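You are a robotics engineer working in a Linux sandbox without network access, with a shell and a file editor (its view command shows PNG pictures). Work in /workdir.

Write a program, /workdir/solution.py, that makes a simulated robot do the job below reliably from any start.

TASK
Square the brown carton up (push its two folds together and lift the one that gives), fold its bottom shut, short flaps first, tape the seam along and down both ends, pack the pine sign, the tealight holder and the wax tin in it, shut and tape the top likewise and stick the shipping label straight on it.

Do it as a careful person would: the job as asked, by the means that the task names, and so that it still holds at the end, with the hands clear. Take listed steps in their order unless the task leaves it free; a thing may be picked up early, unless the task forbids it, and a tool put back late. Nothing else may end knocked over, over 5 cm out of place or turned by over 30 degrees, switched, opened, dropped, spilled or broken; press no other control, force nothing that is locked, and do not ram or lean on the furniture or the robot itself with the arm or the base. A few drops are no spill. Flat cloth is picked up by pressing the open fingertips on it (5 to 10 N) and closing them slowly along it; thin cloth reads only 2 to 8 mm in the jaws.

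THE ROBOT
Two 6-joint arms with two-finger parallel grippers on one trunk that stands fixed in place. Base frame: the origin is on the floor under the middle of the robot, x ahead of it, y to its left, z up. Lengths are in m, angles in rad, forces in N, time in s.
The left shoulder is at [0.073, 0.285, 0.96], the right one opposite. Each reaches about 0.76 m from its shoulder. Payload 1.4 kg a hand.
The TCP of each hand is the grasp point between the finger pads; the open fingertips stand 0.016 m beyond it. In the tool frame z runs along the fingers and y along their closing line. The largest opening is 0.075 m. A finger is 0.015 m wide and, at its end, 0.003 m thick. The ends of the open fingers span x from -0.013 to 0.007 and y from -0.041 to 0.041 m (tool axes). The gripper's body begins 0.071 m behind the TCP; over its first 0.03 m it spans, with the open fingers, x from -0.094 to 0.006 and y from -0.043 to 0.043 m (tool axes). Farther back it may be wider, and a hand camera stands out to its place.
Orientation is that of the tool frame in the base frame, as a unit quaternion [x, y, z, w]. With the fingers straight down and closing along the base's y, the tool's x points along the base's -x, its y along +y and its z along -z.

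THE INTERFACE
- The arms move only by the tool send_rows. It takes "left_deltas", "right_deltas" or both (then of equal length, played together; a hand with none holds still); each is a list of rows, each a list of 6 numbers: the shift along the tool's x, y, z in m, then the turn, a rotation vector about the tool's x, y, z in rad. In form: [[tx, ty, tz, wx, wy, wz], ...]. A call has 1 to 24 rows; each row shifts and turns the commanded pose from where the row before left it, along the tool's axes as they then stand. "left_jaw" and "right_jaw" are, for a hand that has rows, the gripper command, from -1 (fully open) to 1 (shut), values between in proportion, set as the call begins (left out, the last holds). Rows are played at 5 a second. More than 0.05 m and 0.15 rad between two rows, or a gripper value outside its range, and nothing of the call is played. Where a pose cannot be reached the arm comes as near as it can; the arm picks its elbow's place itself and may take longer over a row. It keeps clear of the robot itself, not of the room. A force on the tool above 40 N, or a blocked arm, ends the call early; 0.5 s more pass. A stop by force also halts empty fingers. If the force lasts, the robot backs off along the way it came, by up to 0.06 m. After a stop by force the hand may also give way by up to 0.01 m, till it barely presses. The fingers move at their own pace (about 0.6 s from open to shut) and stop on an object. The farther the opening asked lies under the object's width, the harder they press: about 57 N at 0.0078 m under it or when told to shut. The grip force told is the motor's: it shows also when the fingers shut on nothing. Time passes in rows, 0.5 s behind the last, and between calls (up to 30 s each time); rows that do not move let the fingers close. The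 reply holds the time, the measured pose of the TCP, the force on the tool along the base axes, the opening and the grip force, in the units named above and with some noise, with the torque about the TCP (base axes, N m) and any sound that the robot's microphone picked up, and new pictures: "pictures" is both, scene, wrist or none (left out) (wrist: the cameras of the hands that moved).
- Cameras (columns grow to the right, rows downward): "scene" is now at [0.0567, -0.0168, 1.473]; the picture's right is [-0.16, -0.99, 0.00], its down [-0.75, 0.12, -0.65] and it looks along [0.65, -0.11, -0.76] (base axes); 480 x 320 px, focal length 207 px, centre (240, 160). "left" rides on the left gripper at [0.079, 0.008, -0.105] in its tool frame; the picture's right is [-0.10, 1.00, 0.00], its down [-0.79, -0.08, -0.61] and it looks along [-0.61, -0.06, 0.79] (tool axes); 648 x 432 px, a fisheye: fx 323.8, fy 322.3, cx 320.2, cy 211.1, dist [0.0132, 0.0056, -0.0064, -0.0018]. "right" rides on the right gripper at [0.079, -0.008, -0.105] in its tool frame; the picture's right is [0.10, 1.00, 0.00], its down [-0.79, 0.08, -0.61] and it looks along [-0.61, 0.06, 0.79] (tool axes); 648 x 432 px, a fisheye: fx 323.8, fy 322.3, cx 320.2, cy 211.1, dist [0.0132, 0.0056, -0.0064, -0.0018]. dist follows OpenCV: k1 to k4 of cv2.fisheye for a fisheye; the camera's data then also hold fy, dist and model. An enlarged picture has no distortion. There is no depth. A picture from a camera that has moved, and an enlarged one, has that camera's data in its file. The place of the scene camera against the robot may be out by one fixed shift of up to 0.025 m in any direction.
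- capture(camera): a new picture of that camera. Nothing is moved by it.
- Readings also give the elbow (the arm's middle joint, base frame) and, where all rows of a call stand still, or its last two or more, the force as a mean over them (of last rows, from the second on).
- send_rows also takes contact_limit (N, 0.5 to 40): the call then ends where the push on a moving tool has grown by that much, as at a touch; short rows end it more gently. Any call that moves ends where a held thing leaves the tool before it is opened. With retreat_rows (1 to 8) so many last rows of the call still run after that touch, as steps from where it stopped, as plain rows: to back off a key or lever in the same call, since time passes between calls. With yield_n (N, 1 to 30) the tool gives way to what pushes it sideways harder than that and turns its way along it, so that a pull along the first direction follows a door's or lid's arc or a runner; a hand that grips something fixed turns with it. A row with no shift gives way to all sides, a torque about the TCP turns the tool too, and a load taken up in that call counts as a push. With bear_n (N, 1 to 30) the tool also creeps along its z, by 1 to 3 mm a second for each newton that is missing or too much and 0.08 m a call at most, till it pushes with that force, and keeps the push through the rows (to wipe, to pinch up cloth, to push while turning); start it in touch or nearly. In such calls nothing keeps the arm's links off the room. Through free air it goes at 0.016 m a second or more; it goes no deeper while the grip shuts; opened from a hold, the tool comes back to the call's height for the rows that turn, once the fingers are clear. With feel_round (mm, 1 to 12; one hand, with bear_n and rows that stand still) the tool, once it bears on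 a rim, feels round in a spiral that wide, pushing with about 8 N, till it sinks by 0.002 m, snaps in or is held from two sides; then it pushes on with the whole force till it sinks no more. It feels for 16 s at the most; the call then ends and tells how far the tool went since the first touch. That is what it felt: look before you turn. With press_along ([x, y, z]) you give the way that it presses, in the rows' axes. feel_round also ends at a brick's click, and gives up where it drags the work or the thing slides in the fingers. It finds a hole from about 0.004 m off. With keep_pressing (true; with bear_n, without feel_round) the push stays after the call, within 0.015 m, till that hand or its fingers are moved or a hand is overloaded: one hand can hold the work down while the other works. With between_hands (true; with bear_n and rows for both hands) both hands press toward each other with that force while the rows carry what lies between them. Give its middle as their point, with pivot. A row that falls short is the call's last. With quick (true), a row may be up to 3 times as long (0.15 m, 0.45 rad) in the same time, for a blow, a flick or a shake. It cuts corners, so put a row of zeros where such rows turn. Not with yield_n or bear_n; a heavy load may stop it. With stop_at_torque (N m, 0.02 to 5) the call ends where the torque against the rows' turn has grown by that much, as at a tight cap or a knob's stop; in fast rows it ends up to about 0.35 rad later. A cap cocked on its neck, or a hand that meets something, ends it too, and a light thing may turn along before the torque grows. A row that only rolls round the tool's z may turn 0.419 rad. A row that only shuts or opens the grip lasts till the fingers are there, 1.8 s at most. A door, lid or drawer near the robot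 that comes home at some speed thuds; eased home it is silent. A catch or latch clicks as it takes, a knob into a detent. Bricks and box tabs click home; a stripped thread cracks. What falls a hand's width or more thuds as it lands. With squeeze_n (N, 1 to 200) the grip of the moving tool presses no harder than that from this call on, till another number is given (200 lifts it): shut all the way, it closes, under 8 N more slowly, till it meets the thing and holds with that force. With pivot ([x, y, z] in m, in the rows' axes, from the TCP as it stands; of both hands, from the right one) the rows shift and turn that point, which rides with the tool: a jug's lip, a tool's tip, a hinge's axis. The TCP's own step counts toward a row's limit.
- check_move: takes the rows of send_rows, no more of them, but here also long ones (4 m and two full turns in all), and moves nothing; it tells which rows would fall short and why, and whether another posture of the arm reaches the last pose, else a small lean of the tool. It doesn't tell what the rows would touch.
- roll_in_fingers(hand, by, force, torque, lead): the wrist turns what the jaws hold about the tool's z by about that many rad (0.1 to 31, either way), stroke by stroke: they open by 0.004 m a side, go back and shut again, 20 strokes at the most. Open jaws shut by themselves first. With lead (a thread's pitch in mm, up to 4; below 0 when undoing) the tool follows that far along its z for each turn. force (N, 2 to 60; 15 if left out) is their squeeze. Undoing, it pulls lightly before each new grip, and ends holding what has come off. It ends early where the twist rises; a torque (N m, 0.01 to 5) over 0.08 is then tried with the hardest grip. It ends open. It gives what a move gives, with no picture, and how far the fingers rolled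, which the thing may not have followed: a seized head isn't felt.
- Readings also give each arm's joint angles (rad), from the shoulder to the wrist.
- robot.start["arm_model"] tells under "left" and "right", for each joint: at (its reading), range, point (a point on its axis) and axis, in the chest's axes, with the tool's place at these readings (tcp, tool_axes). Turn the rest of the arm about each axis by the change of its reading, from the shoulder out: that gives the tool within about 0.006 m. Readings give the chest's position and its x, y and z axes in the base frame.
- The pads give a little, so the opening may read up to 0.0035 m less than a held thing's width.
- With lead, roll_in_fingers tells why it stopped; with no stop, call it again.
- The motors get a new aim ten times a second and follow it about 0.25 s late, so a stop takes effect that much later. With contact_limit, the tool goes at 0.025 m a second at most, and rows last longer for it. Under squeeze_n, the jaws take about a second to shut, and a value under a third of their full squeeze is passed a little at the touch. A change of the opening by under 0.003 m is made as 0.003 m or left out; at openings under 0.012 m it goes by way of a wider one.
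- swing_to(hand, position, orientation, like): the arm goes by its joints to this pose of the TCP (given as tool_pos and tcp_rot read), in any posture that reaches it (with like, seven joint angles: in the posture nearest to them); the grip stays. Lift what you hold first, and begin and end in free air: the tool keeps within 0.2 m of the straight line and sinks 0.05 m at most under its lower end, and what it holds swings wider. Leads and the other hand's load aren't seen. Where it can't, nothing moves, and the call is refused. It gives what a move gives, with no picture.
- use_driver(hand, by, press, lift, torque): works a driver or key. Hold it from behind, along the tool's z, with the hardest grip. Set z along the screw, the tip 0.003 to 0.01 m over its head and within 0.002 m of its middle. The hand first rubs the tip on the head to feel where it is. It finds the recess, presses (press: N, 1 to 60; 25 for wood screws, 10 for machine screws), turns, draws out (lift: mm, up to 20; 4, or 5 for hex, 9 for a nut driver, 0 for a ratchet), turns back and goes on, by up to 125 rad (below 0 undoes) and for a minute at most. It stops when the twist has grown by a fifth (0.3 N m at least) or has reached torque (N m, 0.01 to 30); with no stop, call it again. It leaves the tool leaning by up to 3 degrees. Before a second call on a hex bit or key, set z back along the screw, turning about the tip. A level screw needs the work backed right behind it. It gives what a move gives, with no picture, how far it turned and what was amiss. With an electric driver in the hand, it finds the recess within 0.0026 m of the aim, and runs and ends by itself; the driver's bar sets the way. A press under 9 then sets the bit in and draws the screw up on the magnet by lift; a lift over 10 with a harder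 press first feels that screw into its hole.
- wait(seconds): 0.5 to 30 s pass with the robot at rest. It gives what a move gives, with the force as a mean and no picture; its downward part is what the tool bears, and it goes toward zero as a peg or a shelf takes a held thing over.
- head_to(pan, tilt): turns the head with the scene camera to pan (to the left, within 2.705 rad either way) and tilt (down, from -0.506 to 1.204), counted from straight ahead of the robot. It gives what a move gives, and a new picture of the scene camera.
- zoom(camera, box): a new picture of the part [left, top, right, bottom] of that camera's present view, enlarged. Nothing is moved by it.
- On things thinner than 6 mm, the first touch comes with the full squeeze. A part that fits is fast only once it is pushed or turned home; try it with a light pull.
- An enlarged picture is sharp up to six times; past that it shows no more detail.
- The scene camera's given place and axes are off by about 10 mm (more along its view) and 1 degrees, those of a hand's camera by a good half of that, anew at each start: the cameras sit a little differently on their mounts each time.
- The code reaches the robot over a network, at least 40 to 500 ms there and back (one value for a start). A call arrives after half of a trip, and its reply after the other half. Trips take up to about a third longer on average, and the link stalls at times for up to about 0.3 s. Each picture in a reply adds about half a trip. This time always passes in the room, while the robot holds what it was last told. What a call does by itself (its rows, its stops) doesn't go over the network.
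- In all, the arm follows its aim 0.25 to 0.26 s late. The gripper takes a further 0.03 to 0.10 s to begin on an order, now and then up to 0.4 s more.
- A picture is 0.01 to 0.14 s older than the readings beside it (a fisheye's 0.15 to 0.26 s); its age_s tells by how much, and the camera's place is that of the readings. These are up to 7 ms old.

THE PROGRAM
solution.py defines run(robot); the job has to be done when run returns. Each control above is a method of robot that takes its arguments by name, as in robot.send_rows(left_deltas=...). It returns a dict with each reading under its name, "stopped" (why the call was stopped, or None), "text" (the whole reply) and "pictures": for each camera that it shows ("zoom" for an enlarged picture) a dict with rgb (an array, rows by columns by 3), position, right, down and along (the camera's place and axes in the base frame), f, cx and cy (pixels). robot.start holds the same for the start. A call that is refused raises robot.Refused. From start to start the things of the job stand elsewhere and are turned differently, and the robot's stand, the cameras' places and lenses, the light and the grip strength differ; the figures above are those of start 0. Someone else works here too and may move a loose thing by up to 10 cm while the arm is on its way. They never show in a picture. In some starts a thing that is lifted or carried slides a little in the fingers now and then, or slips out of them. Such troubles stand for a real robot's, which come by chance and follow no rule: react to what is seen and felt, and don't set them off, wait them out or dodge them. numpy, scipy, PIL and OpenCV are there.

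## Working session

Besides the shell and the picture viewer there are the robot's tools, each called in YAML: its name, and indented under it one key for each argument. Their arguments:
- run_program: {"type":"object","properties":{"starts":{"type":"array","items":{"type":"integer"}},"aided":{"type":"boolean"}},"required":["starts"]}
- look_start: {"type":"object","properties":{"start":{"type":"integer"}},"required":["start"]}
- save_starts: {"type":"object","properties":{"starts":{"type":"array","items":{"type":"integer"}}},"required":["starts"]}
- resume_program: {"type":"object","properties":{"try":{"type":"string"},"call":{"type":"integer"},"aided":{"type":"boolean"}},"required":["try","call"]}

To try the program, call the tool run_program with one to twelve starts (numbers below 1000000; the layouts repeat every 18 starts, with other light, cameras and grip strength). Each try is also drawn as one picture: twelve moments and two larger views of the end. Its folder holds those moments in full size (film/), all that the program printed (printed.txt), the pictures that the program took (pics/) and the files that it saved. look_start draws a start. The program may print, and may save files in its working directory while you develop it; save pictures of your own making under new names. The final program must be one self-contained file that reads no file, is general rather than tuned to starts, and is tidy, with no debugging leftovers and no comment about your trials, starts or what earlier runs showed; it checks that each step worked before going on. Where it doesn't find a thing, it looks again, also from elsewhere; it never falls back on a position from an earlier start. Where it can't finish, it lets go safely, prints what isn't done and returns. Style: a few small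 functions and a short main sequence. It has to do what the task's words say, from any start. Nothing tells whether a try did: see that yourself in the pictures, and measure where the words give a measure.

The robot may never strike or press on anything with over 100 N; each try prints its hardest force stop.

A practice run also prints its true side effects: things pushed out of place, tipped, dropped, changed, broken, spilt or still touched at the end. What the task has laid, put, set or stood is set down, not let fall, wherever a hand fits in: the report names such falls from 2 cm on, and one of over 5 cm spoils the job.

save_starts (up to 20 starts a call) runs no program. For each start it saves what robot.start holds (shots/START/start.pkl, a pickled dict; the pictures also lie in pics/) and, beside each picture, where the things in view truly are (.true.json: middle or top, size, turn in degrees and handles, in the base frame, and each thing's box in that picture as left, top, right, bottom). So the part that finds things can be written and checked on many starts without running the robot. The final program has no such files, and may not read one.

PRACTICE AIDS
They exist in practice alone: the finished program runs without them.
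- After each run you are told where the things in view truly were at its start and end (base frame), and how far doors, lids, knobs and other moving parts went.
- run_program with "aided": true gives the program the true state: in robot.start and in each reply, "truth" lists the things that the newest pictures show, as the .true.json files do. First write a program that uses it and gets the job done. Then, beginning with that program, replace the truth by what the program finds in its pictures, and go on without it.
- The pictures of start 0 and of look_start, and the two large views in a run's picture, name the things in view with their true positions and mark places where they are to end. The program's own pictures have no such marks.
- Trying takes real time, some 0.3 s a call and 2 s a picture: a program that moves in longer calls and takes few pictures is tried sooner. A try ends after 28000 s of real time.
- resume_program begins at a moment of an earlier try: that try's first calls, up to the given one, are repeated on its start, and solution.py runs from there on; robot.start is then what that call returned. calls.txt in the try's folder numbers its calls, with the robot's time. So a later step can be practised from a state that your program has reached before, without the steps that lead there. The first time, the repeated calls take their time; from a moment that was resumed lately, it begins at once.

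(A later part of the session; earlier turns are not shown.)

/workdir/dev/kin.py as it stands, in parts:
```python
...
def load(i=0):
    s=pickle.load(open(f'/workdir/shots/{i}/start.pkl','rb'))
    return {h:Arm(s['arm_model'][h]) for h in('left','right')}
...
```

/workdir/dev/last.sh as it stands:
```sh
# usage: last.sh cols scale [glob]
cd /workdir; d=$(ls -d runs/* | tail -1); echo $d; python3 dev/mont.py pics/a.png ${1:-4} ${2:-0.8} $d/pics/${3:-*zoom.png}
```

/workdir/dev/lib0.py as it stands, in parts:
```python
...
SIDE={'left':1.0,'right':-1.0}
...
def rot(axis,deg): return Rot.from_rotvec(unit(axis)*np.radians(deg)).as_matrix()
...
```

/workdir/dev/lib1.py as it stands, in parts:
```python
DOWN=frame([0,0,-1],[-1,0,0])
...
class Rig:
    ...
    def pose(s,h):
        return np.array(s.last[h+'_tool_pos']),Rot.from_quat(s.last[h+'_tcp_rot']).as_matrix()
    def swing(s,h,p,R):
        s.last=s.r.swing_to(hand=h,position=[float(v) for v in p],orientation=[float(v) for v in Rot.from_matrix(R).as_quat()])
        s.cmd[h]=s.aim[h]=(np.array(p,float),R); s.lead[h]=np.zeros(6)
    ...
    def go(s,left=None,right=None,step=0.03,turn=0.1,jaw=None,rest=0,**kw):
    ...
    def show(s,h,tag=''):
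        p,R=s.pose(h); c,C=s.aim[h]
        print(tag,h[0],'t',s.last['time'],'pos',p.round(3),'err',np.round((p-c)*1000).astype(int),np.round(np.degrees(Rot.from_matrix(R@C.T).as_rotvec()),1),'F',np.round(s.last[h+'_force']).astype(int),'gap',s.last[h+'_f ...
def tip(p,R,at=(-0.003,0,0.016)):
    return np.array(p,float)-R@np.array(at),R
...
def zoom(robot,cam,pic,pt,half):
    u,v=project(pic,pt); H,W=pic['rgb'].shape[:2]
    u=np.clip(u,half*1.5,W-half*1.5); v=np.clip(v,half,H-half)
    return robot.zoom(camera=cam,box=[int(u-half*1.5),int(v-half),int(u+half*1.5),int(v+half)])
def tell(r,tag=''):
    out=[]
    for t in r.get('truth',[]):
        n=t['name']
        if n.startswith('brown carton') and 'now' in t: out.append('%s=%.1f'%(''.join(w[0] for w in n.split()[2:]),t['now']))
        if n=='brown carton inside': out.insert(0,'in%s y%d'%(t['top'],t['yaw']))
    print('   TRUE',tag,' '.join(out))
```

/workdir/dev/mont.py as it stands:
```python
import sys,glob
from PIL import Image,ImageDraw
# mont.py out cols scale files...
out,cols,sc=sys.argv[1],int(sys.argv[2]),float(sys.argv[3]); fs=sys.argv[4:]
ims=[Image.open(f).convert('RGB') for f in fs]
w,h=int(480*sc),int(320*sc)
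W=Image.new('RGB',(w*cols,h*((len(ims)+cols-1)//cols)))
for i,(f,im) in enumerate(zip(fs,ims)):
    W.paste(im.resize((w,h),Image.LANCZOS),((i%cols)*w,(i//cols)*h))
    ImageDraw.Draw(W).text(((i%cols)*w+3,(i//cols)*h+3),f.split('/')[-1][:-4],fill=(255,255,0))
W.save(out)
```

run_program:
  starts: [0]
  aided: true

```text
start 0: the program ran to its end; ended at 72 s after 43 calls; force stops 0; side effects: none; picture: runs/009_start0/film.png
truly, at the start (base frame, m): pine sign middle [0.582, -0.487, 0.764], turned -94.0 degrees; brown carton inside top [0.386, -0.092, 0.818], turned -93.0 degrees; tealight holder middle [0.458, -0.525, 0.775], turned -100.0 degrees; wax tin middle [0.468, -0.427, 0.769], turned -96.0 degrees; shipping label middle [0.628, 0.351, 0.83], turned -87.0 degrees; brown carton left bottom flap middle [0.347, -0.06, 0.748], turned to 0.0 degrees (shut 90.0, open 0.0); brown carton front bottom flap middle [0.341, -0.09, 0.742], turned to 0.0 degrees (shut 90.0, open 0.0); brown carton left wall middle [0.432, -0.064, 0.748], turned to 2.0 degrees (shut 90.0, open 0.0); brown carton back bottom flap middle [0.334, -0.239, 0.751], turned to 0.0 degrees (shut 90.0, open 0.0); brown carton left top flap middle [0.516, -0.068, 0.748], turned to 0.0 degrees (shut 90.0, open 0.0); brown carton right bottom flap middle [0.337, -0.27, 0.744], turned to -0.0 degrees (shut 90.0, open 0.0); brown carton front top flap middle [0.519, -0.098, 0.742], turned to 0.0 degrees (shut 90.0, open 0.0); brown carton back wall middle [0.423, -0.244, 0.751], turned to 178.0 degrees (shut 90.0, open 0.0); red work board middle [0.513, -0.48, 0.747], turned -96.0 degrees; brown carton back top flap middle [0.512, -0.248, 0.751], turned to 0.0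 degrees (shut 90.0, open 0.0); red tape gun middle [0.562, 0.208, 0.784], turned 3.0 degrees
truly, at the end (base frame, m): brown carton middle [0.441, -0.093, 0.742], turned -92.0 degrees; pine sign middle [0.582, -0.487, 0.764], turned -94.0 degrees; brown carton inside top [0.396, -0.092, 0.818], turned -92.0 degrees; tealight holder middle [0.458, -0.525, 0.775], turned -100.0 degrees; wax tin middle [0.468, -0.428, 0.769], turned -96.0 degrees; shipping label middle [0.628, 0.351, 0.83], turned -87.0 degrees; brown carton left wall middle [0.442, -0.063, 0.748], turned to 2.0 degrees (shut 90.0, open 0.0); brown carton right wall middle [0.435, -0.273, 0.744], turned to 2.0 degrees (shut 90.0, open 0.0); brown carton left bottom flap middle [0.357, -0.06, 0.748], turned to 0.0 degrees (shut 90.0, open 0.0); brown carton back wall middle [0.436, -0.243, 0.751], turned to 178.0 degrees (shut 90.0, open 0.0); brown carton right bottom flap middle [0.35, -0.27, 0.744], turned to -0.0 degrees (shut 90.0, open 0.0); brown carton left top flap middle [0.527, -0.065, 0.748], turned to 0.0 degrees (shut 90.0, open 0.0); red work board middle [0.513, -0.48, 0.747], turned -96.0 degrees; brown carton front bottom flap middle [0.352, -0.09, 0.742], turned to 0.1 degrees (shut 90.0, open 0.0); brown carton back top flap middle [0.525, -0.245, 0.751], turned to 0.0 degrees (shut 90.0, open 0.0); brown carton back bottom flap middle [0.347, -0.24, 0.751], turned to 0.0 degrees (shut 90.0, open 0.0)
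truly, parts that move: brown carton left bottom flap turns from 90 (shut) to 0 (open) degrees: 0 at the start, 0 to 0 on the way, 0 at the end; brown carton front bottom flap turns from 90 (shut) to 0 (open) degrees: 0 at the start, 0 to 0.1 on the way, 0.1 at the end; brown carton left wall turns from 90 (shut) to 0 (open) degrees: 2 at the start, 2 to 17.6 on the way, 2 at the end; brown carton back bottom flap turns from 90 (shut) to 0 (open) degrees: 0 at the start, 0 to 0 on the way, 0 at the end; brown carton left top flap turns from 90 (shut) to 0 (open) degrees: 0 at the start, 0 to 0 on the way, 0 at the end; brown carton right bottom flap turns from 90 (shut) to 0 (open) degrees: -0 at the start, -0 to -0 on the way, -0 at the end; brown carton front top flap turns from 90 (shut) to 0 (open) degrees: 0 at the start, 0 to 0 on the way, 0 at the end; brown carton back wall turns from 90 (shut) to 0 (open) degrees: 178 at the start, 162.4 to 178 on the way, 178 at the end
 0.76 ] err [ -3 -14   3] [-2.8 -0.3 -0.4] F [-8 29  3] gap 0.0
 r t 24.1 pos [ 0.411 -0.348  0.756] err [-4  3 -1] [1.4 0.7 0.1] F [ -2 -26   2] gap 0.0
 l t 26.7 pos [0.432 0.001 0.76 ] err [ -2 -13   3] [-2.4 -0.4 -0.4] F [-8 30  3] gap 0.0
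 r t 26.7 pos [ 0.419 -0.346  0.786] err [3 5 4] [ 1.4 -0.3  0.6] F [ -2 -23  -3] gap 0.0
   (0, 0) [('left wall', 2.0), ('back wall', 178.0)] {'name': 'brown carton inside', 'top': [0.39, -0.091, 0.827], 'size': [0.198, 0.138], 'yaw': -91.0}
   start [('left wall', 2.0), ('back wall', 178.0)] {'name': 'brown carton inside', 'top': [0.389, -0.095, 0.818], 'size': [0.198, 0.138], 'yaw': -92.0}
 l t 37.9 pos [0.43  0.002 0.759] err [ -5 -16   3] [-3.3 -0.3 -1.6] F [-11  27   3] gap 0.0
 r t 37.9 pos [ 0.417 -0.352  0.756] err [-5  2 -1] [0.8 0.8 0.5] F [  2 -24   3] gap 0.0
 l t 40.5 pos [0.429 0.004 0.757] err [ -6 -14   1] [-2.7  0.1 -1.5] F [-11  27   2] gap 0.0
 r t 40.5 pos [ 0.425 -0.349  0.785] err [3 5 3] [ 1.1 -0.   0.7] F [  0 -22  -3] gap 0.0
   (25, 0) [('left wall', 2.0), ('back wall', 178.0)] {'name': 'brown carton inside', 'top': [0.39, -0.094, 0.826], 'size': [0.198, 0.138], 'yaw': -91.0}
   start [('left wall', 2.0), ('back wall', 178.0)] {'name': 'brown carton inside', 'top': [0.389, -0.098, 0.818], 'size': [0.198, 0.138], 'yaw': -92.0}
 l t 51.5 pos [0.434 0.002 0.76 ] err [-1 -6  3] [-1.4 -0.1 -0.2] F [-15  35   2] gap 0.0
 r t 51.5 pos [ 0.419 -0.35   0.76 ] err [-2 14  4] [3.4 0.3 0.2] F [  3 -24   2] gap 0.0
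 l t 54.1 pos [0.435 0.002 0.759] err [ 0 -7  2] [-1.5 -0.2 -0.2] F [-13  33   3] gap 0.0
 r t 54.1 pos [ 0.423 -0.35   0.789] err [ 2 14  8] [ 3.7 -0.2 -0.1] F [  0 -23  -3] gap 0.0
   (0, 25) [('left wall', 2.0), ('back wall', 178.0)] {'name': 'brown carton inside', 'top': [0.391, -0.09, 0.827], 'size': [0.198, 0.138], 'yaw': -91.0}
   start [('left wall', 2.0), ('back wall', 178.0)] {'name': 'brown carton inside', 'top': [0.392, -0.096, 0.818], 'size': [0.198, 0.138], 'yaw': -91.0}
 l t 65.7 pos [0.431 0.015 0.754] err [-5 -7  1] [-1.2 -0.4 -1.5] F [-7 26  5] gap 0.0
 r t 65.7 pos [ 0.43  -0.347  0.76 ] err [ 0 15  5] [ 3.4 -0.2  0.2] F [  6 -24   0] gap 0.0
 l t 68.2 pos [0.431 0.015 0.753] err [-5 -7  0] [-0.9 -0.5 -1.4] F [-8 26  3] gap 0.0
 r t 68.2 pos [ 0.432 -0.341  0.801] err [ 3 22 22] [ 5.9  0.1 -0.9] F [  1 -22   1] gap 0.0
   (40, 30) [('left wall', 17.6), ('back wall', 162.4)] {'name': 'brown carton inside', 'top': [0.394, -0.092, 0.818], 'size': [0.198, 0.138], 'yaw': -91.0}
```

```bash
cd /workdir; sh dev/last.sh 4 0.8;  head -c 2500 $(ls -d runs/* | tail -1)/printed.txt
```

```text
runs/009_start0
   start [('back wall', 178.0), ('left wall', 2.0)] {'name': 'brown carton inside', 'top': [0.386, -0.092, 0.818], 'size': [0.198, 0.138], 'yaw': -93.0}
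 l t 10.6 pos [0.428 0.008 0.76 ] err [ -5 -11   4] [-2.8  0.3 -1.1] F [-10  28   3] gap 0.0
 r t 10.6 pos [ 0.412 -0.347  0.756] err [-2 10  0] [2.7 0.2 0.3] F [  2 -24  -1] gap 0.0
 l t 13.2 pos [0.428 0.008 0.758] err [ -6 -11   2] [-2.7  0.4 -1.1] F [-11  27   3] gap 0.0
 r t 13.2 pos [ 0.417 -0.346  0.788] err [ 3 11  7] [ 3.2 -0.4  0.2] F [ -1 -23  -2] gap 0.0
   (20, 20) [('left wall', 2.0), ('back wall', 178.0)] {'name': 'brown carton inside', 'top': [0.388, -0.087, 0.827], 'size': [0.198, 0.138], 'yaw': -92.0}
   start [('left wall', 2.0), ('back wall', 178.0)] {'name': 'brown carton inside', 'top': [0.387, -0.091, 0.818], 'size': [0.198, 0.138], 'yaw': -93.0}
 l t 24.1 pos [0.432 0.    0.76 ] err [ -3 -14   3] [-2.8 -0.3 -0.4] F [-8 29  3] gap 0.0
 r t 24.1 pos [ 0.411 -0.348  0.756] err [-4  3 -1] [1.4 0.7 0.1] F [ -2 -26   2] gap 0.0
 l t 26.7 pos [0.432 0.001 0.76 ] err [ -2 -13   3] [-2.4 -0.4 -0.4] F [-8 30  3] gap 0.0
 r t 26.7 pos [ 0.419 -0.346  0.786] err [3 5 4] [ 1.4 -0.3  0.6] F [ -2 -23  -3] gap 0.0
   (0, 0) [('left wall', 2.0), ('back wall', 178.0)] {'name': 'brown carton inside', 'top': [0.39, -0.091, 0.827], 'size': [0.198, 0.138], 'yaw': -91.0}
   start [('left wall', 2.0), ('back wall', 178.0)] {'name': 'brown carton inside', 'top': [0.389, -0.095, 0.818], 'size': [0.198, 0.138], 'yaw': -92.0}
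 l t 37.9 pos [0.43  0.002 0.759] err [ -5 -16   3] [-3.3 -0.3 -1.6] F [-11  27   3] gap 0.0
 r t 37.9 pos [ 0.417 -0.352  0.756] err [-5  2 -1] [0.8 0.8 0.5] F [  2 -24   3] gap 0.0
 l t 40.5 pos [0.429 0.004 0.757] err [ -6 -14   1] [-2.7  0.1 -1.5] F [-11  27   2] gap 0.0
 r t 40.5 pos [ 0.425 -0.349  0.785] err [3 5 3] [ 1.1 -0.   0.7] F [  0 -22  -3] gap 0.0
   (25, 0) [('left wall', 2.0), ('back wall', 178.0)] {'name': 'brown carton inside', 'top': [0.39, -0.094, 0.826], 'size': [0.198, 0.138], 'yaw': -91.0}
   start [('left wall', 2.0), ('back wall', 178.0)] {'name': 'brown carton inside', 'top': [0.389, -0.098, 0.818], 'size': [0.198, 0.138], 'yaw': -92.0}
 l t 51.5 pos [0.434 0.002 0.76 ] err [-1 -6  3] [-1.4 -0.1 -0.2] F [-15  35   2] gap 0.0
 r t 51.5 pos [ 0.419 -0.35   0.76 ] err [-2 14  4] [3.4 0.3 0.2] F [  3 -24   2] gap 0.0
 l t 54.1 pos [0.435 0.002 0.759] err [ 0 -7  2] [-1.5 -0.2 -0.2] F [-13  33   3] gap 0.0
 r t 54.1 pos [ 0.423 -0.35   0.789] err [ 2 14  8] [ 3.7 -0
```

```bash
cd /workdir; cat > dev/e3.py <<'E'
def run(robot):
    g=Rig(robot)
    pic=robot.head_to(pan=-0.3,tilt=1.0)['pictures']['scene']
    def look():
        r=zoom(robot,'scene',pic,[0.43,-0.17,0.80],65)
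        th={t['name']:t for t in r['truth']}
        return th['brown carton inside'],[t['now'] for n,t in th.items() if 'wall' in n][:1]
    Z=0.741
    g.swing('left',*tip([0.43,0.04,0.88],DOWN))
    g.swing('right',*tip([0.42,-0.35,0.88],DOWN))
    for tl,gl,tr,gr in ((20,6,20,0),(20,0,35,0),(30,0,30,0),(40,0,10,0),(20,6,20,19),(10,0,30,11),(30,3,30,11),(40,0,30,0),(20,10,20,0),(50,0,20,0)):
        t,a=look(); Y=rot([0,0,1],t['yaw']+90); s=Y[:,1]; c=np.array([*t['top'][:2],Z])+Y[:,0]*0.045
        A=c+0.105*s; C=c-0.255*s; up=np.array([0,0,1.])
        RL=Y@rot([1,0,0],-tl)@DOWN; RR=Y@rot([1,0,0],tr)@DOWN
        al=(-0.003,gl/2000,0.016); ar=(-0.003,-gr/2000,0.016)
        L=lambda d,z=0: tip(A+(d+gl/1000)*s+z*up,RL,al)
        Q=lambda d,z=0: tip(C-(d+gr/1000)*s+z*up,RR,ar)
        g.go(left=L(0.012,0.04),right=Q(0.01,0.04),jaw={'left':1-gl/37.5,'right':1-gr/37.5},rest=4)
        g.go(left=(*L(0.012),-3*up),right=(*Q(0.01),-3*up),step=0.008,rest=2)
        g.go(left=(*L(0.003),-9*s-4*up),right=(*Q(0.003),9*s-up),step=0.005,rest=1)
        out=[]
        for F in (9,13,17,21,25,29):
            g.go(left=(*L(0.003),-F*s-4*up),right=(*Q(0.003,0.025),F*s+2*up),step=0.005,rest=2)
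            out.append((round(abs(g.last['right_force'][1])),round(g.pose('right')[0][2]*1000)))
            if out[-1][1]>out[0][1]+9: break
        print((tl,gl,tr,gr),a,out,look()[1],g.last['left_finger_gap'],g.last['right_finger_gap'])
        g.go(left=(*L(0.003),-3*up),right=(*Q(0.003),-up),step=0.005,rest=1)
        g.go(left=L(0.012,0.04),right=Q(0.01,0.04))
E
cat dev/lib0.py dev/lib1.py dev/e3.py > solution.py
```

```text
(no output)
```

run_program:
  starts: [0]
  aided: true

```text
start 0: the program ran to its end; ended at 158 s after 114 calls; force stops 0; side effects: goods board was pushed out of place; picture: runs/010_start0/film.png
truly, at the start (base frame, m): pine sign middle [0.582, -0.487, 0.764], turned -94.0 degrees; brown carton inside top [0.386, -0.092, 0.818], turned -93.0 degrees; tealight holder middle [0.458, -0.525, 0.775], turned -100.0 degrees; wax tin middle [0.468, -0.427, 0.769], turned -96.0 degrees; shipping label middle [0.628, 0.351, 0.83], turned -87.0 degrees; brown carton left bottom flap middle [0.347, -0.06, 0.748], turned to 0.0 degrees (shut 90.0, open 0.0); brown carton front bottom flap middle [0.341, -0.09, 0.742], turned to 0.0 degrees (shut 90.0, open 0.0); brown carton left wall middle [0.432, -0.064, 0.748], turned to 2.0 degrees (shut 90.0, open 0.0); brown carton back bottom flap middle [0.334, -0.239, 0.751], turned to 0.0 degrees (shut 90.0, open 0.0); brown carton left top flap middle [0.516, -0.068, 0.748], turned to 0.0 degrees (shut 90.0, open 0.0); brown carton right bottom flap middle [0.337, -0.27, 0.744], turned to -0.0 degrees (shut 90.0, open 0.0); brown carton front top flap middle [0.519, -0.098, 0.742], turned to 0.0 degrees (shut 90.0, open 0.0); brown carton back wall middle [0.423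, -0.244, 0.751], turned to 178.0 degrees (shut 90.0, open 0.0); red work board middle [0.513, -0.48, 0.747], turned -96.0 degrees; brown carton back top flap middle [0.512, -0.248, 0.751], turned to 0.0 degrees (shut 90.0, open 0.0); red tape gun middle [0.562, 0.208, 0.784], turned 3.0 degrees
truly, at the end (base frame, m): brown carton middle [0.421, -0.302, 0.742], turned -83.0 degrees; pine sign middle [0.608, -0.632, 0.764], turned -80.0 degrees; brown carton inside top [0.377, -0.308, 0.818], turned -83.0 degrees; tealight holder middle [0.499, -0.698, 0.775], turned -87.0 degrees; wax tin middle [0.482, -0.613, 0.769], turned -109.0 degrees; shipping label middle [0.628, 0.351, 0.83], turned -87.0 degrees; red work board middle [0.541, -0.645, 0.747], turned -82.0 degrees; brown carton back wall middle [0.44, -0.451, 0.751], turned to 178.0 degrees (shut 90.0, open 0.0); brown carton right bottom flap middle [0.36, -0.492, 0.744], turned to 0.1 degrees (shut 90.0, open 0.0); brown carton back top flap middle [0.528, -0.439, 0.751], turned to 0.1 degrees (shut 90.0, open 0.0); brown carton back bottom flap middle [0.352, -0.462, 0.751], turned to 0.2 degrees (shut 90.0, open 0.0); brown carton left wall middle [0.417, -0.272, 0.748], turned to 2.0 degrees (shut 90.0, open 0.0); brown carton left top flap middle [0.501, -0.261, 0.748], turned to 0.2 degrees (shut 90.0, open 0.0); brown carton left bottom flap middle [0.333, -0.283, 0.748], turned to 0.2 degrees (shut 90.0, open 0.0); brown carton front top flap middle [0.509, -0.291, 0.742], turned to 0.2 degrees (shut 90.0, open 0.0); brown carton front bottom flap middle [0.333, -0.314, 0.742], turned to 0.2 degrees (shut 90.0, open 0.0)
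truly, parts that move: brown carton left bottom flap turns from 90 (shut) to 0 (open) degrees: 0 at the start, 0 to 0.2 on the way, 0.2 at the end; brown carton front bottom flap turns from 90 (shut) to 0 (open) degrees: 0 at the start, 0 to 0.2 on the way, 0.2 at the end; brown carton left wall turns from 90 (shut) to 0 (open) degrees: 2 at the start, 2 to 14.6 on the way, 2 at the end; brown carton back bottom flap turns from 90 (shut) to 0 (open) degrees: 0 at the start, 0 to 0.2 on the way, 0.2 at the end; brown carton left top flap turns from 90 (shut) to 0 (open) degrees: 0 at the start, 0 to 0.2 on the way, 0.2 at the end; brown carton right bottom flap turns from 90 (shut) to 0 (open) degrees: -0 at the start, -0 to 0.2 on the way, 0.1 at the end; brown carton front top flap turns from 90 (shut) to 0 (open) degrees: 0 at the start, 0 to 0.3 on the way, 0.2 at the end; brown carton back wall turns from 90 (shut) to 0 (open) degrees: 178 at the start, 165.4 to 178 on the way, 178 at the end
(20, 6, 20, 0) [178.0] [(9, 781), (12, 784), (16, 785), (19, 786), (24, 788), (27, 790)] [2.0] 0.0032 0.0
(20, 0, 35, 0) [2.0] [(7, 781), (11, 783), (15, 787), (20, 794)] [14.6] 0.0 0.0
(30, 0, 30, 0) [2.0] [(7, 780), (10, 784), (15, 785), (19, 787), (22, 787), (26, 789)] [2.0] 0.0 0.0
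(40, 0, 10, 0) [2.0] [(8, 780), (11, 782), (16, 784), (19, 785), (24, 787), (26, 788)] [2.0] 0.0 0.0
(20, 6, 20, 19) [2.0] [(1, 793), (1, 800), (2, 809)] [2.0] 0.006 0.019
(10, 0, 30, 11) [2.0] [(1, 795), (3, 803), (2, 814)] [178.0] 0.0 0.0111
(30, 3, 30, 11) [178.0] [(1, 795), (0, 806)] [2.0] 0.0041 0.0111
(40, 0, 30, 0) [2.0] [(1, 792), (3, 802)] [178.0] 0.0 0.0
(20, 10, 20, 0) [178.0] [(0, 788), (1, 797), (4, 806)] [178.0] 0.0102 0.0
TEXT ['right hand out of reach, approached as far as the arm can: row 1 (row 1: joint 4 at its end (1 is at the shoulder); short by 0.011 m and 0.052 rad)']
TEXT ['right hand out of reach, approached as far as the arm can: row 2 (row 2: joint 4 at its end (1 is at the shoulder); short by 0.01 m and 0.052 rad)']
TEXT ['right hand out of reach, approached as far as the arm can: row 2 (row 2: joint 4 at its end (1 is at the shoulder); short by 0.01 m and 0.052 rad)']
TEXT ['right hand out of reach, approached as far as the arm can: row 2 (row 2: joint 4 at its end (1 is at the shoulder); short by 0.01 m and 0.052 rad)']
TEXT ['right hand out of reach, approached as far as the arm can: row 2 (row 2: joint 4 at its end (1 is at the shoulder); short by 0.01 m and 0.052 rad)']
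(50, 0, 20, 0) [178.0] [(8, 790), (8, 790), (8, 792), (8, 795), (8, 798), (7, 802)] [178.0] 0.0 0.0
```

```bash
cd /workdir; cat > dev/e3.py <<'E'
def run(robot):
    g=Rig(robot)
    pic=robot.head_to(pan=0.1,tilt=1.1)['pictures']['scene']
    def look():
        r=zoom(robot,'scene',pic,[0.40,0.07,0.80],75)
        th={t['name']:t for t in r['truth']}
        return th['brown carton inside'],[t['now'] for n,t in th.items() if 'wall' in n][:1]
    Z=0.741; up=np.array([0,0,1.])
    g.swing('right',*tip([0.38,-0.16,0.88],DOWN))
    g.swing('left',*tip([0.40,0.15,0.88],DOWN))
    g.go(left=tip([0.40,0.17,0.76],DOWN),rest=1)
    g.go(left=(*tip([0.40,0.17,0.748],DOWN),-6*up),step=0.005,rest=1)
    g.go(left=(*tip([0.40,0.11,0.748],DOWN),-6*up),step=0.01,rest=1)
    g.go(left=tip([0.40,0.11,0.80],DOWN))
    for tl,gl,tr,gr in ((5,0,45,0),(20,0,45,0),(5,0,35,0),(20,0,35,0),(20,0,55,0),(30,0,40,0),(15,0,40,0),(20,0,25,0)):
        t,a=look(); Y=rot([0,0,1],t['yaw']+90); s=Y[:,1]; c=np.array([*t['top'][:2],Z])+Y[:,0]*0.045
        A=c+0.105*s; C=c-0.255*s
        RL=Y@rot([1,0,0],-tl)@DOWN; RR=Y@rot([1,0,0],tr)@DOWN
        al=(-0.003,gl/2000,0.016); ar=(-0.003,-gr/2000,0.016)
        L=lambda d,z=0: tip(A+(d+gl/1000)*s+z*up,RL,al)
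        Q=lambda d,z=0: tip(C-(d+gr/1000)*s+z*up,RR,ar)
        g.go(left=L(0.012,0.04),right=Q(0.01,0.04),jaw={'left':1-gl/37.5,'right':1-gr/37.5},rest=4)
        g.go(left=(*L(0.012),-3*up),right=(*Q(0.01),-3*up),step=0.008,rest=2)
        g.go(left=(*L(0.003),-7*s-4*up),right=(*Q(0.003),7*s-2*up),step=0.005,rest=1)
        out=[]
        for F in (7,10,13,16,19,22,25,28):
            r=g.go(left=(*L(0.003),-F*s-4*up),right=(*Q(0.003,0.025),F*s+2*up),step=0.005,rest=2)
            out.append((round(abs(g.last['right_force'][1])),round(g.pose('right')[0][2]*1000)))
            if len(out)>1 and out[-1][1]>out[-2][1]+4: break
            if max(np.linalg.norm(g.pose(h)[0]-g.aim[h][0]) for h in SIDE)>0.03: break
        print((tl,tr),c[:2],out,look()[1])
        r=robot.capture(camera='right'); zoom(robot,'right',r['pictures']['right'],tip(g.pose('right')[0],g.pose('right')[1],(0,0,-0.016))[0],40)
        g.go(left=(*L(0.003),-3*up),right=(*Q(0.003),-up),step=0.005,rest=1)
        g.go(left=L(0.012,0.04),right=Q(0.01,0.04))
E
cat dev/lib0.py dev/lib1.py dev/e3.py > solution.py
```

```text
(no output)
```

run_program:
  starts: [10]
  aided: true

```text
start 10: the program ran to its end; ended at 144 s after 115 calls; force stops 0; side effects: none; picture: runs/011_start10/film.png
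truly, at the start (base frame, m): pine sign middle [0.325, -0.369, 0.764], turned 123.0 degrees; brown carton inside top [0.357, 0.189, 0.818], turned -96.0 degrees; tealight holder middle [0.402, -0.265, 0.775], turned 117.0 degrees; wax tin middle [0.452, -0.349, 0.769], turned 121.0 degrees; shipping label middle [0.493, 0.548, 0.83], turned -93.0 degrees; brown carton left bottom flap middle [0.32, 0.223, 0.748], turned to 0.0 degrees (shut 90.0, open 0.0); brown carton left wall middle [0.405, 0.214, 0.748], turned to 2.0 degrees (shut 90.0, open 0.0); brown carton front bottom flap middle [0.313, 0.194, 0.742], turned to 0.0 degrees (shut 90.0, open 0.0); brown carton left top flap middle [0.489, 0.205, 0.748], turned to 0.0 degrees (shut 90.0, open 0.0); red tape gun middle [0.414, 0.412, 0.784], turned -3.0 degrees; brown carton front top flap middle [0.49, 0.175, 0.742], turned to 0.0 degrees (shut 90.0, open 0.0); brown carton back bottom flap middle [0.297, 0.045, 0.751], turned to 0.0 degrees (shut 90.0, open 0.0); brown carton back wall middle [0.386, 0.035, 0.751], turned to 178.0 degrees (shut 90.0, open 0.0); brown carton back top flap middle [0.474, 0.026, 0.751], turned to 0.0 degrees (shut 90.0, open 0.0); black work board middle [0.424, 0.48, 0.747], turned -93.0 degrees; carton leaflet middle [0.643, 0.098, 0.873], turned -90.0 degrees
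truly, at the end (base frame, m): pine sign middle [0.323, -0.379, 0.764], turned 119.0 degrees; brown carton inside top [0.368, 0.051, 0.818], turned -86.0 degrees; tealight holder middle [0.413, -0.294, 0.775], turned 85.0 degrees; wax tin middle [0.452, -0.367, 0.769], turned 117.0 degrees; shipping label middle [0.493, 0.548, 0.83], turned -93.0 degrees; brown carton right wall middle [0.425, -0.126, 0.744], turned to 2.1 degrees (shut 90.0, open 0.0); brown carton left wall middle [0.41, 0.084, 0.748], turned to 2.1 degrees (shut 90.0, open 0.0); brown carton back wall middle [0.423, -0.096, 0.751], turned to 177.9 degrees (shut 90.0, open 0.0); brown carton left top flap middle [0.495, 0.09, 0.748], turned to 0.0 degrees (shut 90.0, open 0.0); brown carton left bottom flap middle [0.326, 0.078, 0.748], turned to 0.0 degrees (shut 90.0, open 0.0); brown carton right bottom flap middle [0.341, -0.132, 0.744], turned to 0.0 degrees (shut 90.0, open 0.0); red work board middle [0.386, -0.348, 0.747], turned 117.0 degrees; brown carton back top flap middle [0.512, -0.09, 0.752], turned to -1.0 degrees (shut 90.0, open 0.0); brown carton back bottom flap middle [0.335, -0.102, 0.751], turned to 0.1 degrees (shut 90.0, open 0.0); brown carton front top flap middle [0.501, 0.06, 0.742], turned to 0.0 degrees (shut 90.0, open 0.0); brown carton front bottom flap middle [0.324, 0.047, 0.742], turned to 0.0 degrees (shut 90.0, open 0.0)
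truly, parts that move: brown carton left bottom flap turns from 90 (shut) to 0 (open) degrees: 0 at the start, 0 to 0 on the way, 0 at the end; brown carton left wall turns from 90 (shut) to 0 (open) degrees: 2 at the start, 2 to 20.6 on the way, 2.1 at the end; brown carton front bottom flap turns from 90 (shut) to 0 (open) degrees: 0 at the start, 0 to 0.1 on the way, 0 at the end; brown carton left top flap turns from 90 (shut) to 0 (open) degrees: 0 at the start, 0 to 0 on the way, 0 at the end; brown carton front top flap turns from 90 (shut) to 0 (open) degrees: 0 at the start, 0 to 0.1 on the way, 0 at the end; brown carton back bottom flap turns from 90 (shut) to 0 (open) degrees: 0 at the start, 0 to 0.1 on the way, 0.1 at the end; brown carton back wall turns from 90 (shut) to 0 (open) degrees: 178 at the start, 159.4 to 178 on the way, 177.9 at the end; brown carton back top flap turns from 90 (shut) to 0 (open) degrees: 0 at the start, -1 to 0.1 on the way, -1 at the end
(5, 45) [0.4078 0.1373] [(2, 782), (6, 782), (8, 783), (10, 784), (14, 787), (16, 789), (21, 798)] [17.8]
(20, 45) [0.4088 0.1401] [(4, 779), (6, 782), (10, 782), (5, 800)] [17.2]
(5, 35) [0.4069 0.1276] [(4, 779), (7, 780), (10, 782), (13, 784), (17, 786), (20, 788), (24, 794)] [17.1]
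(20, 35) [0.407  0.1254] [(6, 782), (9, 784), (11, 788), (15, 791), (17, 796)] [20.5]
(20, 55) [0.409 0.12 ] [(0, 796)] [3.4]
(30, 40) [0.408  0.0996] [(1, 784), (2, 789)] [3.4]
(15, 40) [0.4089 0.0724] [(3, 785), (2, 790)] [3.5]
(20, 25) [0.4139 0.0531] [(5, 779), (8, 782), (11, 784), (14, 785), (15, 787), (19, 790), (21, 793), (23, 797)] [15.3]
```

```bash
cd /workdir; cat > dev/e3.py <<'E'
def run(robot):
    g=Rig(robot)
    pic=robot.head_to(pan=0.0,tilt=1.0)['pictures']['scene']
    def look(tag=''):
        r=zoom(robot,'scene',pic,[0.40,-0.03,0.82],80)
        th={t['name']:t for t in r['truth']}; tell(r,tag)
        return th['brown carton inside']
    Z=0.741; up=np.array([0,0,1.])
    g.swing('right',*tip([0.38,-0.2,0.88],DOWN))
    g.swing('left',*tip([0.40,0.17,0.88],DOWN))
    tl,tr=25,38
    t=look(); Y=rot([0,0,1],t['yaw']+90); s=Y[:,1]; c=np.array([*t['top'][:2],Z])+Y[:,0]*0.045
    A=c+0.105*s; C=c-0.255*s
    RL=Y@rot([1,0,0],-tl)@DOWN; RR=Y@rot([1,0,0],tr)@DOWN
    L=lambda d,z=0: tip(A+d*s+z*up,RL)
    Q=lambda d,z=0: tip(C-d*s+z*up,RR)
    g.go(left=L(0.012,0.04),right=Q(0.01,0.04),jaw=1,rest=4)
    g.go(left=(*L(0.012),-3*up),right=(*Q(0.01),-3*up),step=0.008,rest=2)
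    g.go(left=(*L(0.003),-6*s-4*up),right=(*Q(0.003),7*s-2*up),step=0.005,rest=1)
    out=[]
    for F in (7,10,13,16,19,22,25,28):
        r=g.go(left=(*L(0.003),-0.85*F*s-4*up),right=(*Q(0.003,0.025),F*s+2*up),step=0.005,rest=2)
        out.append((round(abs(g.last['right_force'][1])),round(g.pose('right')[0][2]*1000)))
        if len(out)>1 and out[-1][1]>out[-2][1]+4: break
        if max(np.linalg.norm(g.pose(h)[0]-g.aim[h][0]) for h in SIDE)>0.03: break
    print(out); look()
    def arc(a,rr=0.138,o=0.006):
        a=np.radians(a); return tip(c-0.105*s+rr*(-np.cos(a)*s+np.sin(a)*up)+o*(-np.sin(a)*s-np.cos(a)*up)+0.003*up,RR)
    for a in (25,45,65,80,90):
        g.go(left=(*L(0.003),-2*s-4*up),right=(*arc(a),3*s),step=0.006,rest=2); g.show('left'); g.show('right'); look(a)
    for a in (75,60,45,30):
        g.go(left=(*L(0.003),-4*up),right=arc(a),step=0.006,rest=2); g.show('right'); look(a)
E
cat dev/lib0.py dev/lib1.py dev/e3.py > solution.py
```

```text
(no output)
```

run_program:
  starts: [3]
  aided: true

```text
start 3: the program ran to its end; ended at 46 s after 34 calls; force stops 0; side effects: order carton is still touched; order carton right is still touched; picture: runs/012_start3/film.png
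truly, at the start (base frame, m): pine sign middle [0.529, -0.335, 0.764], turned -68.0 degrees; brown carton inside top [0.348, 0.069, 0.818], turned -96.0 degrees; tealight holder middle [0.433, -0.423, 0.775], turned -74.0 degrees; wax tin middle [0.399, -0.331, 0.769], turned -70.0 degrees; shipping label middle [0.569, 0.495, 0.83], turned -93.0 degrees; brown carton back bottom flap middle [0.289, -0.076, 0.751], turned to 0.0 degrees (shut 90.0, open 0.0); brown carton left bottom flap middle [0.311, 0.103, 0.748], turned to 0.0 degrees (shut 90.0, open 0.0); brown carton front bottom flap middle [0.304, 0.074, 0.742], turned to 0.0 degrees (shut 90.0, open 0.0); brown carton back wall middle [0.378, -0.084, 0.751], turned to 178.0 degrees (shut 90.0, open 0.0); brown carton left wall middle [0.396, 0.095, 0.748], turned to 2.0 degrees (shut 90.0, open 0.0); brown carton back top flap middle [0.466, -0.093, 0.751], turned to 0.0 degrees (shut 90.0, open 0.0); brown carton left top flap middle [0.48, 0.086, 0.748], turned to 0.0 degrees (shut 90.0, open 0.0); brown carton front top flap middle [0.481, 0.056, 0.742], turned to 0.0 degrees (shut 90.0, open 0.0); red work board middle [0.463, -0.359, 0.747], turned -70.0 degrees; carton leaflet middle [0.689, 0.014, 0.873], turned -91.0 degrees; red tape gun middle [0.491, 0.358, 0.784], turned -3.0 degrees
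truly, at the end (base frame, m): pine sign middle [0.529, -0.335, 0.764], turned -68.0 degrees; brown carton inside top [0.356, 0.095, 0.836], turned -96.0 degrees; tealight holder middle [0.433, -0.423, 0.775], turned -74.0 degrees; wax tin middle [0.399, -0.331, 0.769], turned -70.0 degrees; shipping label middle [0.569, 0.495, 0.83], turned -93.0 degrees; brown carton left wall middle [0.402, 0.108, 0.762], turned to 2.1 degrees (shut 90.0, open 0.0); brown carton right wall middle [0.382, -0.099, 0.795], turned to 2.1 degrees (shut 90.0, open 0.0); brown carton left bottom flap middle [0.318, 0.116, 0.762], turned to -0.0 degrees (shut 90.0, open 0.0); brown carton right bottom flap middle [0.297, -0.091, 0.795], turned to -0.0 degrees (shut 90.0, open 0.0); brown carton back wall middle [0.385, -0.068, 0.796], turned to 177.9 degrees (shut 90.0, open 0.0); brown carton left top flap middle [0.487, 0.099, 0.762], turned to 0.0 degrees (shut 90.0, open 0.0); brown carton front bottom flap middle [0.311, 0.086, 0.761], turned to 0.3 degrees (shut 90.0, open 0.0); brown carton back bottom flap middle [0.296, -0.059, 0.796], turned to 0.0 degrees (shut 90.0, open 0.0); brown carton front top flap middle [0.488, 0.068, 0.76], turned to -0.0 degrees (shut 90.0, open 0.0); brown carton back top flap middle [0.473, -0.077, 0.796], turned to 0.0 degrees (shut 90.0, open 0.0); red tape gun middle [0.491, 0.358, 0.784], turned -3.0 degrees
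truly, parts that move: brown carton back bottom flap turns from 90 (shut) to 0 (open) degrees: 0 at the start, 0 to 0 on the way, 0 at the end; brown carton left bottom flap turns from 90 (shut) to 0 (open) degrees: 0 at the start, 0 to 0 on the way, -0 at the end; brown carton front bottom flap turns from 90 (shut) to 0 (open) degrees: 0 at the start, 0 to 0.4 on the way, 0.3 at the end; brown carton back wall turns from 90 (shut) to 0 (open) degrees: 178 at the start, 177.9 to 178 on the way, 177.9 at the end; brown carton left wall turns from 90 (shut) to 0 (open) degrees: 2 at the start, 2 to 2.1 on the way, 2.1 at the end; brown carton back top flap turns from 90 (shut) to 0 (open) degrees: 0 at the start, 0 to 0 on the way, 0 at the end; brown carton left top flap turns from 90 (shut) to 0 (open) degrees: 0 at the start, 0 to 0 on the way, 0 at the end; brown carton front top flap turns from 90 (shut) to 0 (open) degrees: 0 at the start, 0 to 0 on the way, -0 at the end
69, 0.818] y-96 lw=2.0 lbf=0.0 bw=178.0 ltf=0.0 fbf=0.0 btf=0.0 bbf=0.0 ftf=0.0
[(6, 781), (9, 783), (11, 783), (15, 783), (17, 784), (20, 785), (24, 786), (26, 787)]
   TRUE  in[0.35, 0.075, 0.827] y-95 lw=2.0 lbf=0.0 bw=178.0 ltf=0.0 fbf=0.0 bbf=0.0 ftf=0.0 btf=0.0
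 l t 25.0 pos [0.398 0.179 0.752] err [-4  0 -3] [-0.2  0.4 -0.2] F [3 4 5] gap 0.0
 r t 25.0 pos [ 0.366 -0.192  0.798] err [  1 -16 -11] [-4.   0.  -0.5] F [ 0 -9 -5] gap 0.0
   TRUE 25 in[0.352, 0.077, 0.83] y-94 lw=2.0 lbf=0.0 bw=178.0 ltf=0.0 fbf=0.0 bbf=0.0 ftf=-0.0 btf=0.0
 l t 27.8 pos [0.398 0.179 0.752] err [-4  0 -3] [-0.2  0.4 -0.2] F [4 4 4] gap 0.0
 r t 27.8 pos [ 0.369 -0.184  0.835] err [  2 -33 -15] [-8.   0.5 -1.5] F [ -2 -15  -2] gap 0.0
   TRUE 45 in[0.354, 0.086, 0.84] y-94 lw=2.0 lbf=0.0 bw=178.0 ltf=0.0 fbf=0.0 bbf=0.0 ftf=-0.0 btf=0.0
 l t 30.6 pos [0.398 0.18  0.752] err [-4  1 -4] [-0.2  0.3 -0.1] F [3 5 6] gap 0.0
 r t 30.6 pos [ 0.373 -0.175  0.857] err [  2 -62 -22] [-14.4   0.2  -3.2] F [ -2 -22   1] gap 0.0
   TRUE 65 in[0.357, 0.093, 0.844] y-94 lw=2.0 lbf=0.0 bw=178.0 ltf=0.0 fbf=0.1 bbf=0.0 ftf=-0.0 btf=0.0
 l t 33.2 pos [0.398 0.186 0.752] err [-3  7 -3] [1.  0.8 1.5] F [3 7 7] gap 0.0
 r t 33.2 pos [ 0.393 -0.164  0.864] err [ 18 -85 -27] [-19.1  -3.   -5.4] F [ -6 -28   6] gap 0.0
   TRUE 80 in[0.363, 0.099, 0.846] y-91 lw=2.0 lbf=0.0 bw=178.0 ltf=0.0 fbf=0.4 bbf=0.0 ftf=-0.0 btf=0.0
 l t 35.4 pos [0.399 0.189 0.752] err [-3 10 -3] [1.6 1.1 2.2] F [2 7 8] gap 0.0
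 r t 35.4 pos [ 0.408 -0.156  0.872] err [  31 -100  -22] [-21.8  -5.7  -7.7] F [ -6 -32   8] gap 0.0
   TRUE 90 in[0.368, 0.104, 0.848] y-88 lw=2.1 lbf=-0.0 bw=177.9 ltf=0.0 fbf=0.4 bbf=0.0 ftf=-0.0 btf=0.0
 r t 38.0 pos [ 0.379 -0.163  0.86 ] err [  6 -72 -28] [-17.4  -0.4  -4.3] F [  7 -18   5] gap 0.0
   TRUE 75 in[0.361, 0.104, 0.845] y-93 lw=2.1 lbf=-0.0 bw=177.9 ltf=0.0 fbf=0.3 bbf=0.0 ftf=-0.0 btf=0.0
 r t 40.6 pos [ 0.363 -0.166  0.855] err [ -7 -42 -18] [-10.6   1.9  -2.3] F [  1 -11   6] gap 0.0
   TRUE 60 in[0.357, 0.105, 0.845] y-96 lw=2.1 lbf=-0.0 bw=177.9 ltf=0.0 fbf=0.3 bbf=0.0 ftf=-0.0 btf=0.0
 r t 43.2 pos [ 0.364 -0.172  0.841] err [ -3 -21  -9] [-5.1  0.4 -1.2] F [ 0 -6  4] gap 0.0
   TRUE 45 in[0.357, 0.101, 0.842] y-96 lw=2.1 lbf=-0.0 bw=177.9 ltf=0.0 fbf=0.3 bbf=0.0 ftf=-0.0 btf=0.0
 r t 45.8 pos [ 0.363 -0.178  0.817] err [-2 -7 -4] [-2.1  0.  -0.5] F [ 0 -1  4] gap 0.0
   TRUE 30 in[0.356, 0.095, 0.836] y-96 lw=2.1 lbf=-0.0 bw=177.9 ltf=0.0 fbf=0.3 bbf=0.0 ftf=-0.0 btf=0.0
```

```bash
cd /workdir; sh dev/last.sh 4 0.8;  head -c 1300 $(ls -d runs/* | tail -1)/printed.txt
```

```text
runs/012_start3
   TRUE  in[0.348, 0.069, 0.818] y-96 lw=2.0 lbf=0.0 bw=178.0 ltf=0.0 fbf=0.0 btf=0.0 bbf=0.0 ftf=0.0
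[(6, 781), (9, 783), (11, 783), (15, 783), (17, 784), (20, 785), (24, 786), (26, 787)]
   TRUE  in[0.35, 0.075, 0.827] y-95 lw=2.0 lbf=0.0 bw=178.0 ltf=0.0 fbf=0.0 bbf=0.0 ftf=0.0 btf=0.0
 l t 25.0 pos [0.398 0.179 0.752] err [-4  0 -3] [-0.2  0.4 -0.2] F [3 4 5] gap 0.0
 r t 25.0 pos [ 0.366 -0.192  0.798] err [  1 -16 -11] [-4.   0.  -0.5] F [ 0 -9 -5] gap 0.0
   TRUE 25 in[0.352, 0.077, 0.83] y-94 lw=2.0 lbf=0.0 bw=178.0 ltf=0.0 fbf=0.0 bbf=0.0 ftf=-0.0 btf=0.0
 l t 27.8 pos [0.398 0.179 0.752] err [-4  0 -3] [-0.2  0.4 -0.2] F [4 4 4] gap 0.0
 r t 27.8 pos [ 0.369 -0.184  0.835] err [  2 -33 -15] [-8.   0.5 -1.5] F [ -2 -15  -2] gap 0.0
   TRUE 45 in[0.354, 0.086, 0.84] y-94 lw=2.0 lbf=0.0 bw=178.0 ltf=0.0 fbf=0.0 bbf=0.0 ftf=-0.0 btf=0.0
 l t 30.6 pos [0.398 0.18  0.752] err [-4  1 -4] [-0.2  0.3 -0.1] F [3 5 6] gap 0.0
 r t 30.6 pos [ 0.373 -0.175  0.857] err [  2 -62 -22] [-14.4   0.2  -3.2] F [ -2 -22   1] gap 0.0
   TRUE 65 in[0.357, 0.093, 0.844] y-94 lw=2.0 lbf=0.0 bw=178.0 ltf=0.0 fbf=0.1 bbf=0.0 ftf=-0.0 btf=0.0
 l t 33.2 pos [0.398 0.186 0.752] err [-3  7 -3] [1.  0.8 1.5] F [3 7 7] gap 0.0
 r t 33.2 pos [ 0.393 -0.164  0.864] err [ 18 -85 -27] [-19.1  -3.   -5.4] F
```

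View /workdir/pics/a.png

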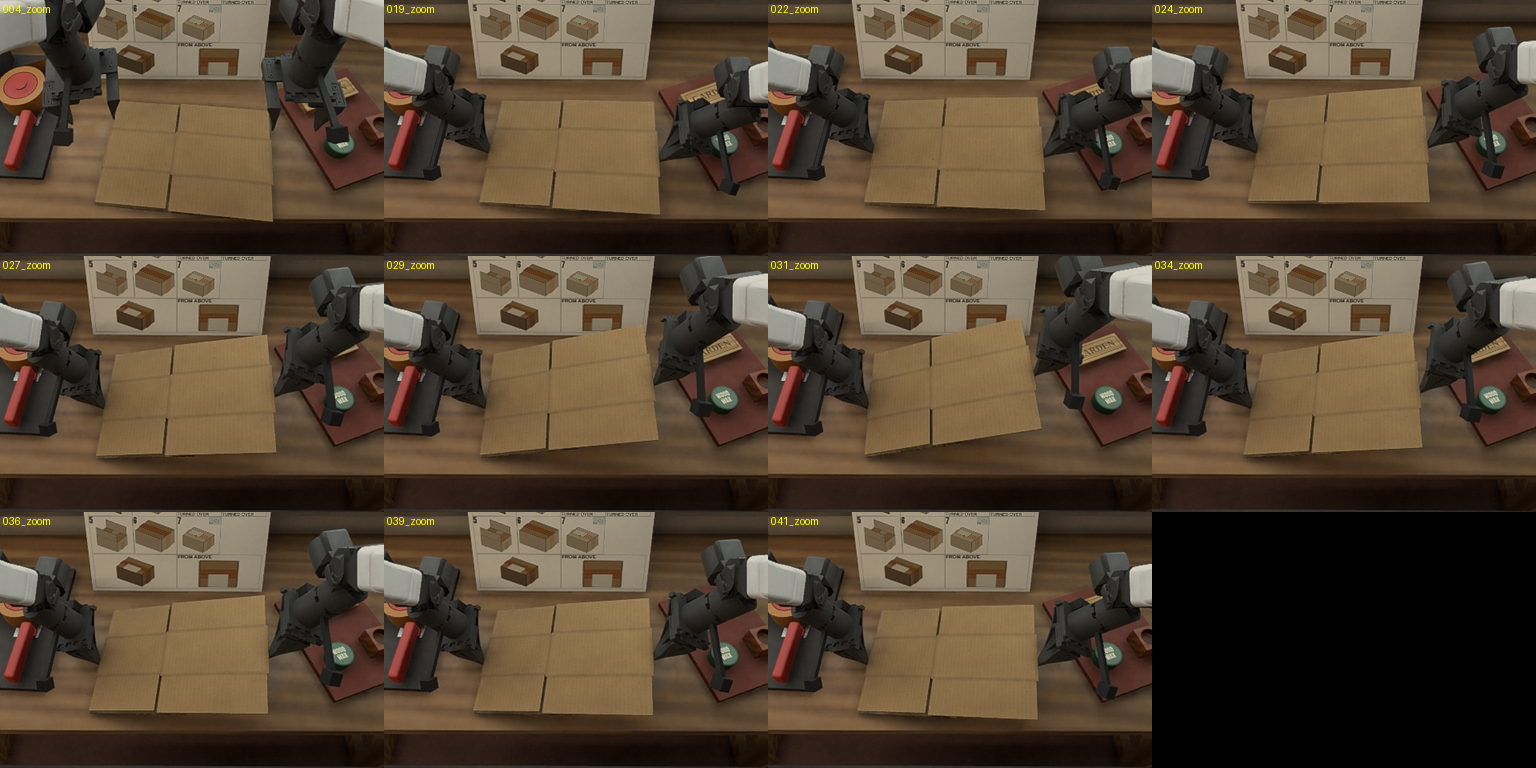

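```bash
cd /workdir; d=runs/011_start10; python3 - <<'E'
import glob,json,os
fs=[f for f in sorted(glob.glob('/workdir/runs/011_start10/pics/*zoom.png')) if json.load(open(f[:-3]+'json'))['position'][2]<1.2]
os.system('python3 dev/mont.py pics/a.png 3 1.0 '+' '.join(fs[:4]+fs[-1:]))
E
```

```text
(no output)
```

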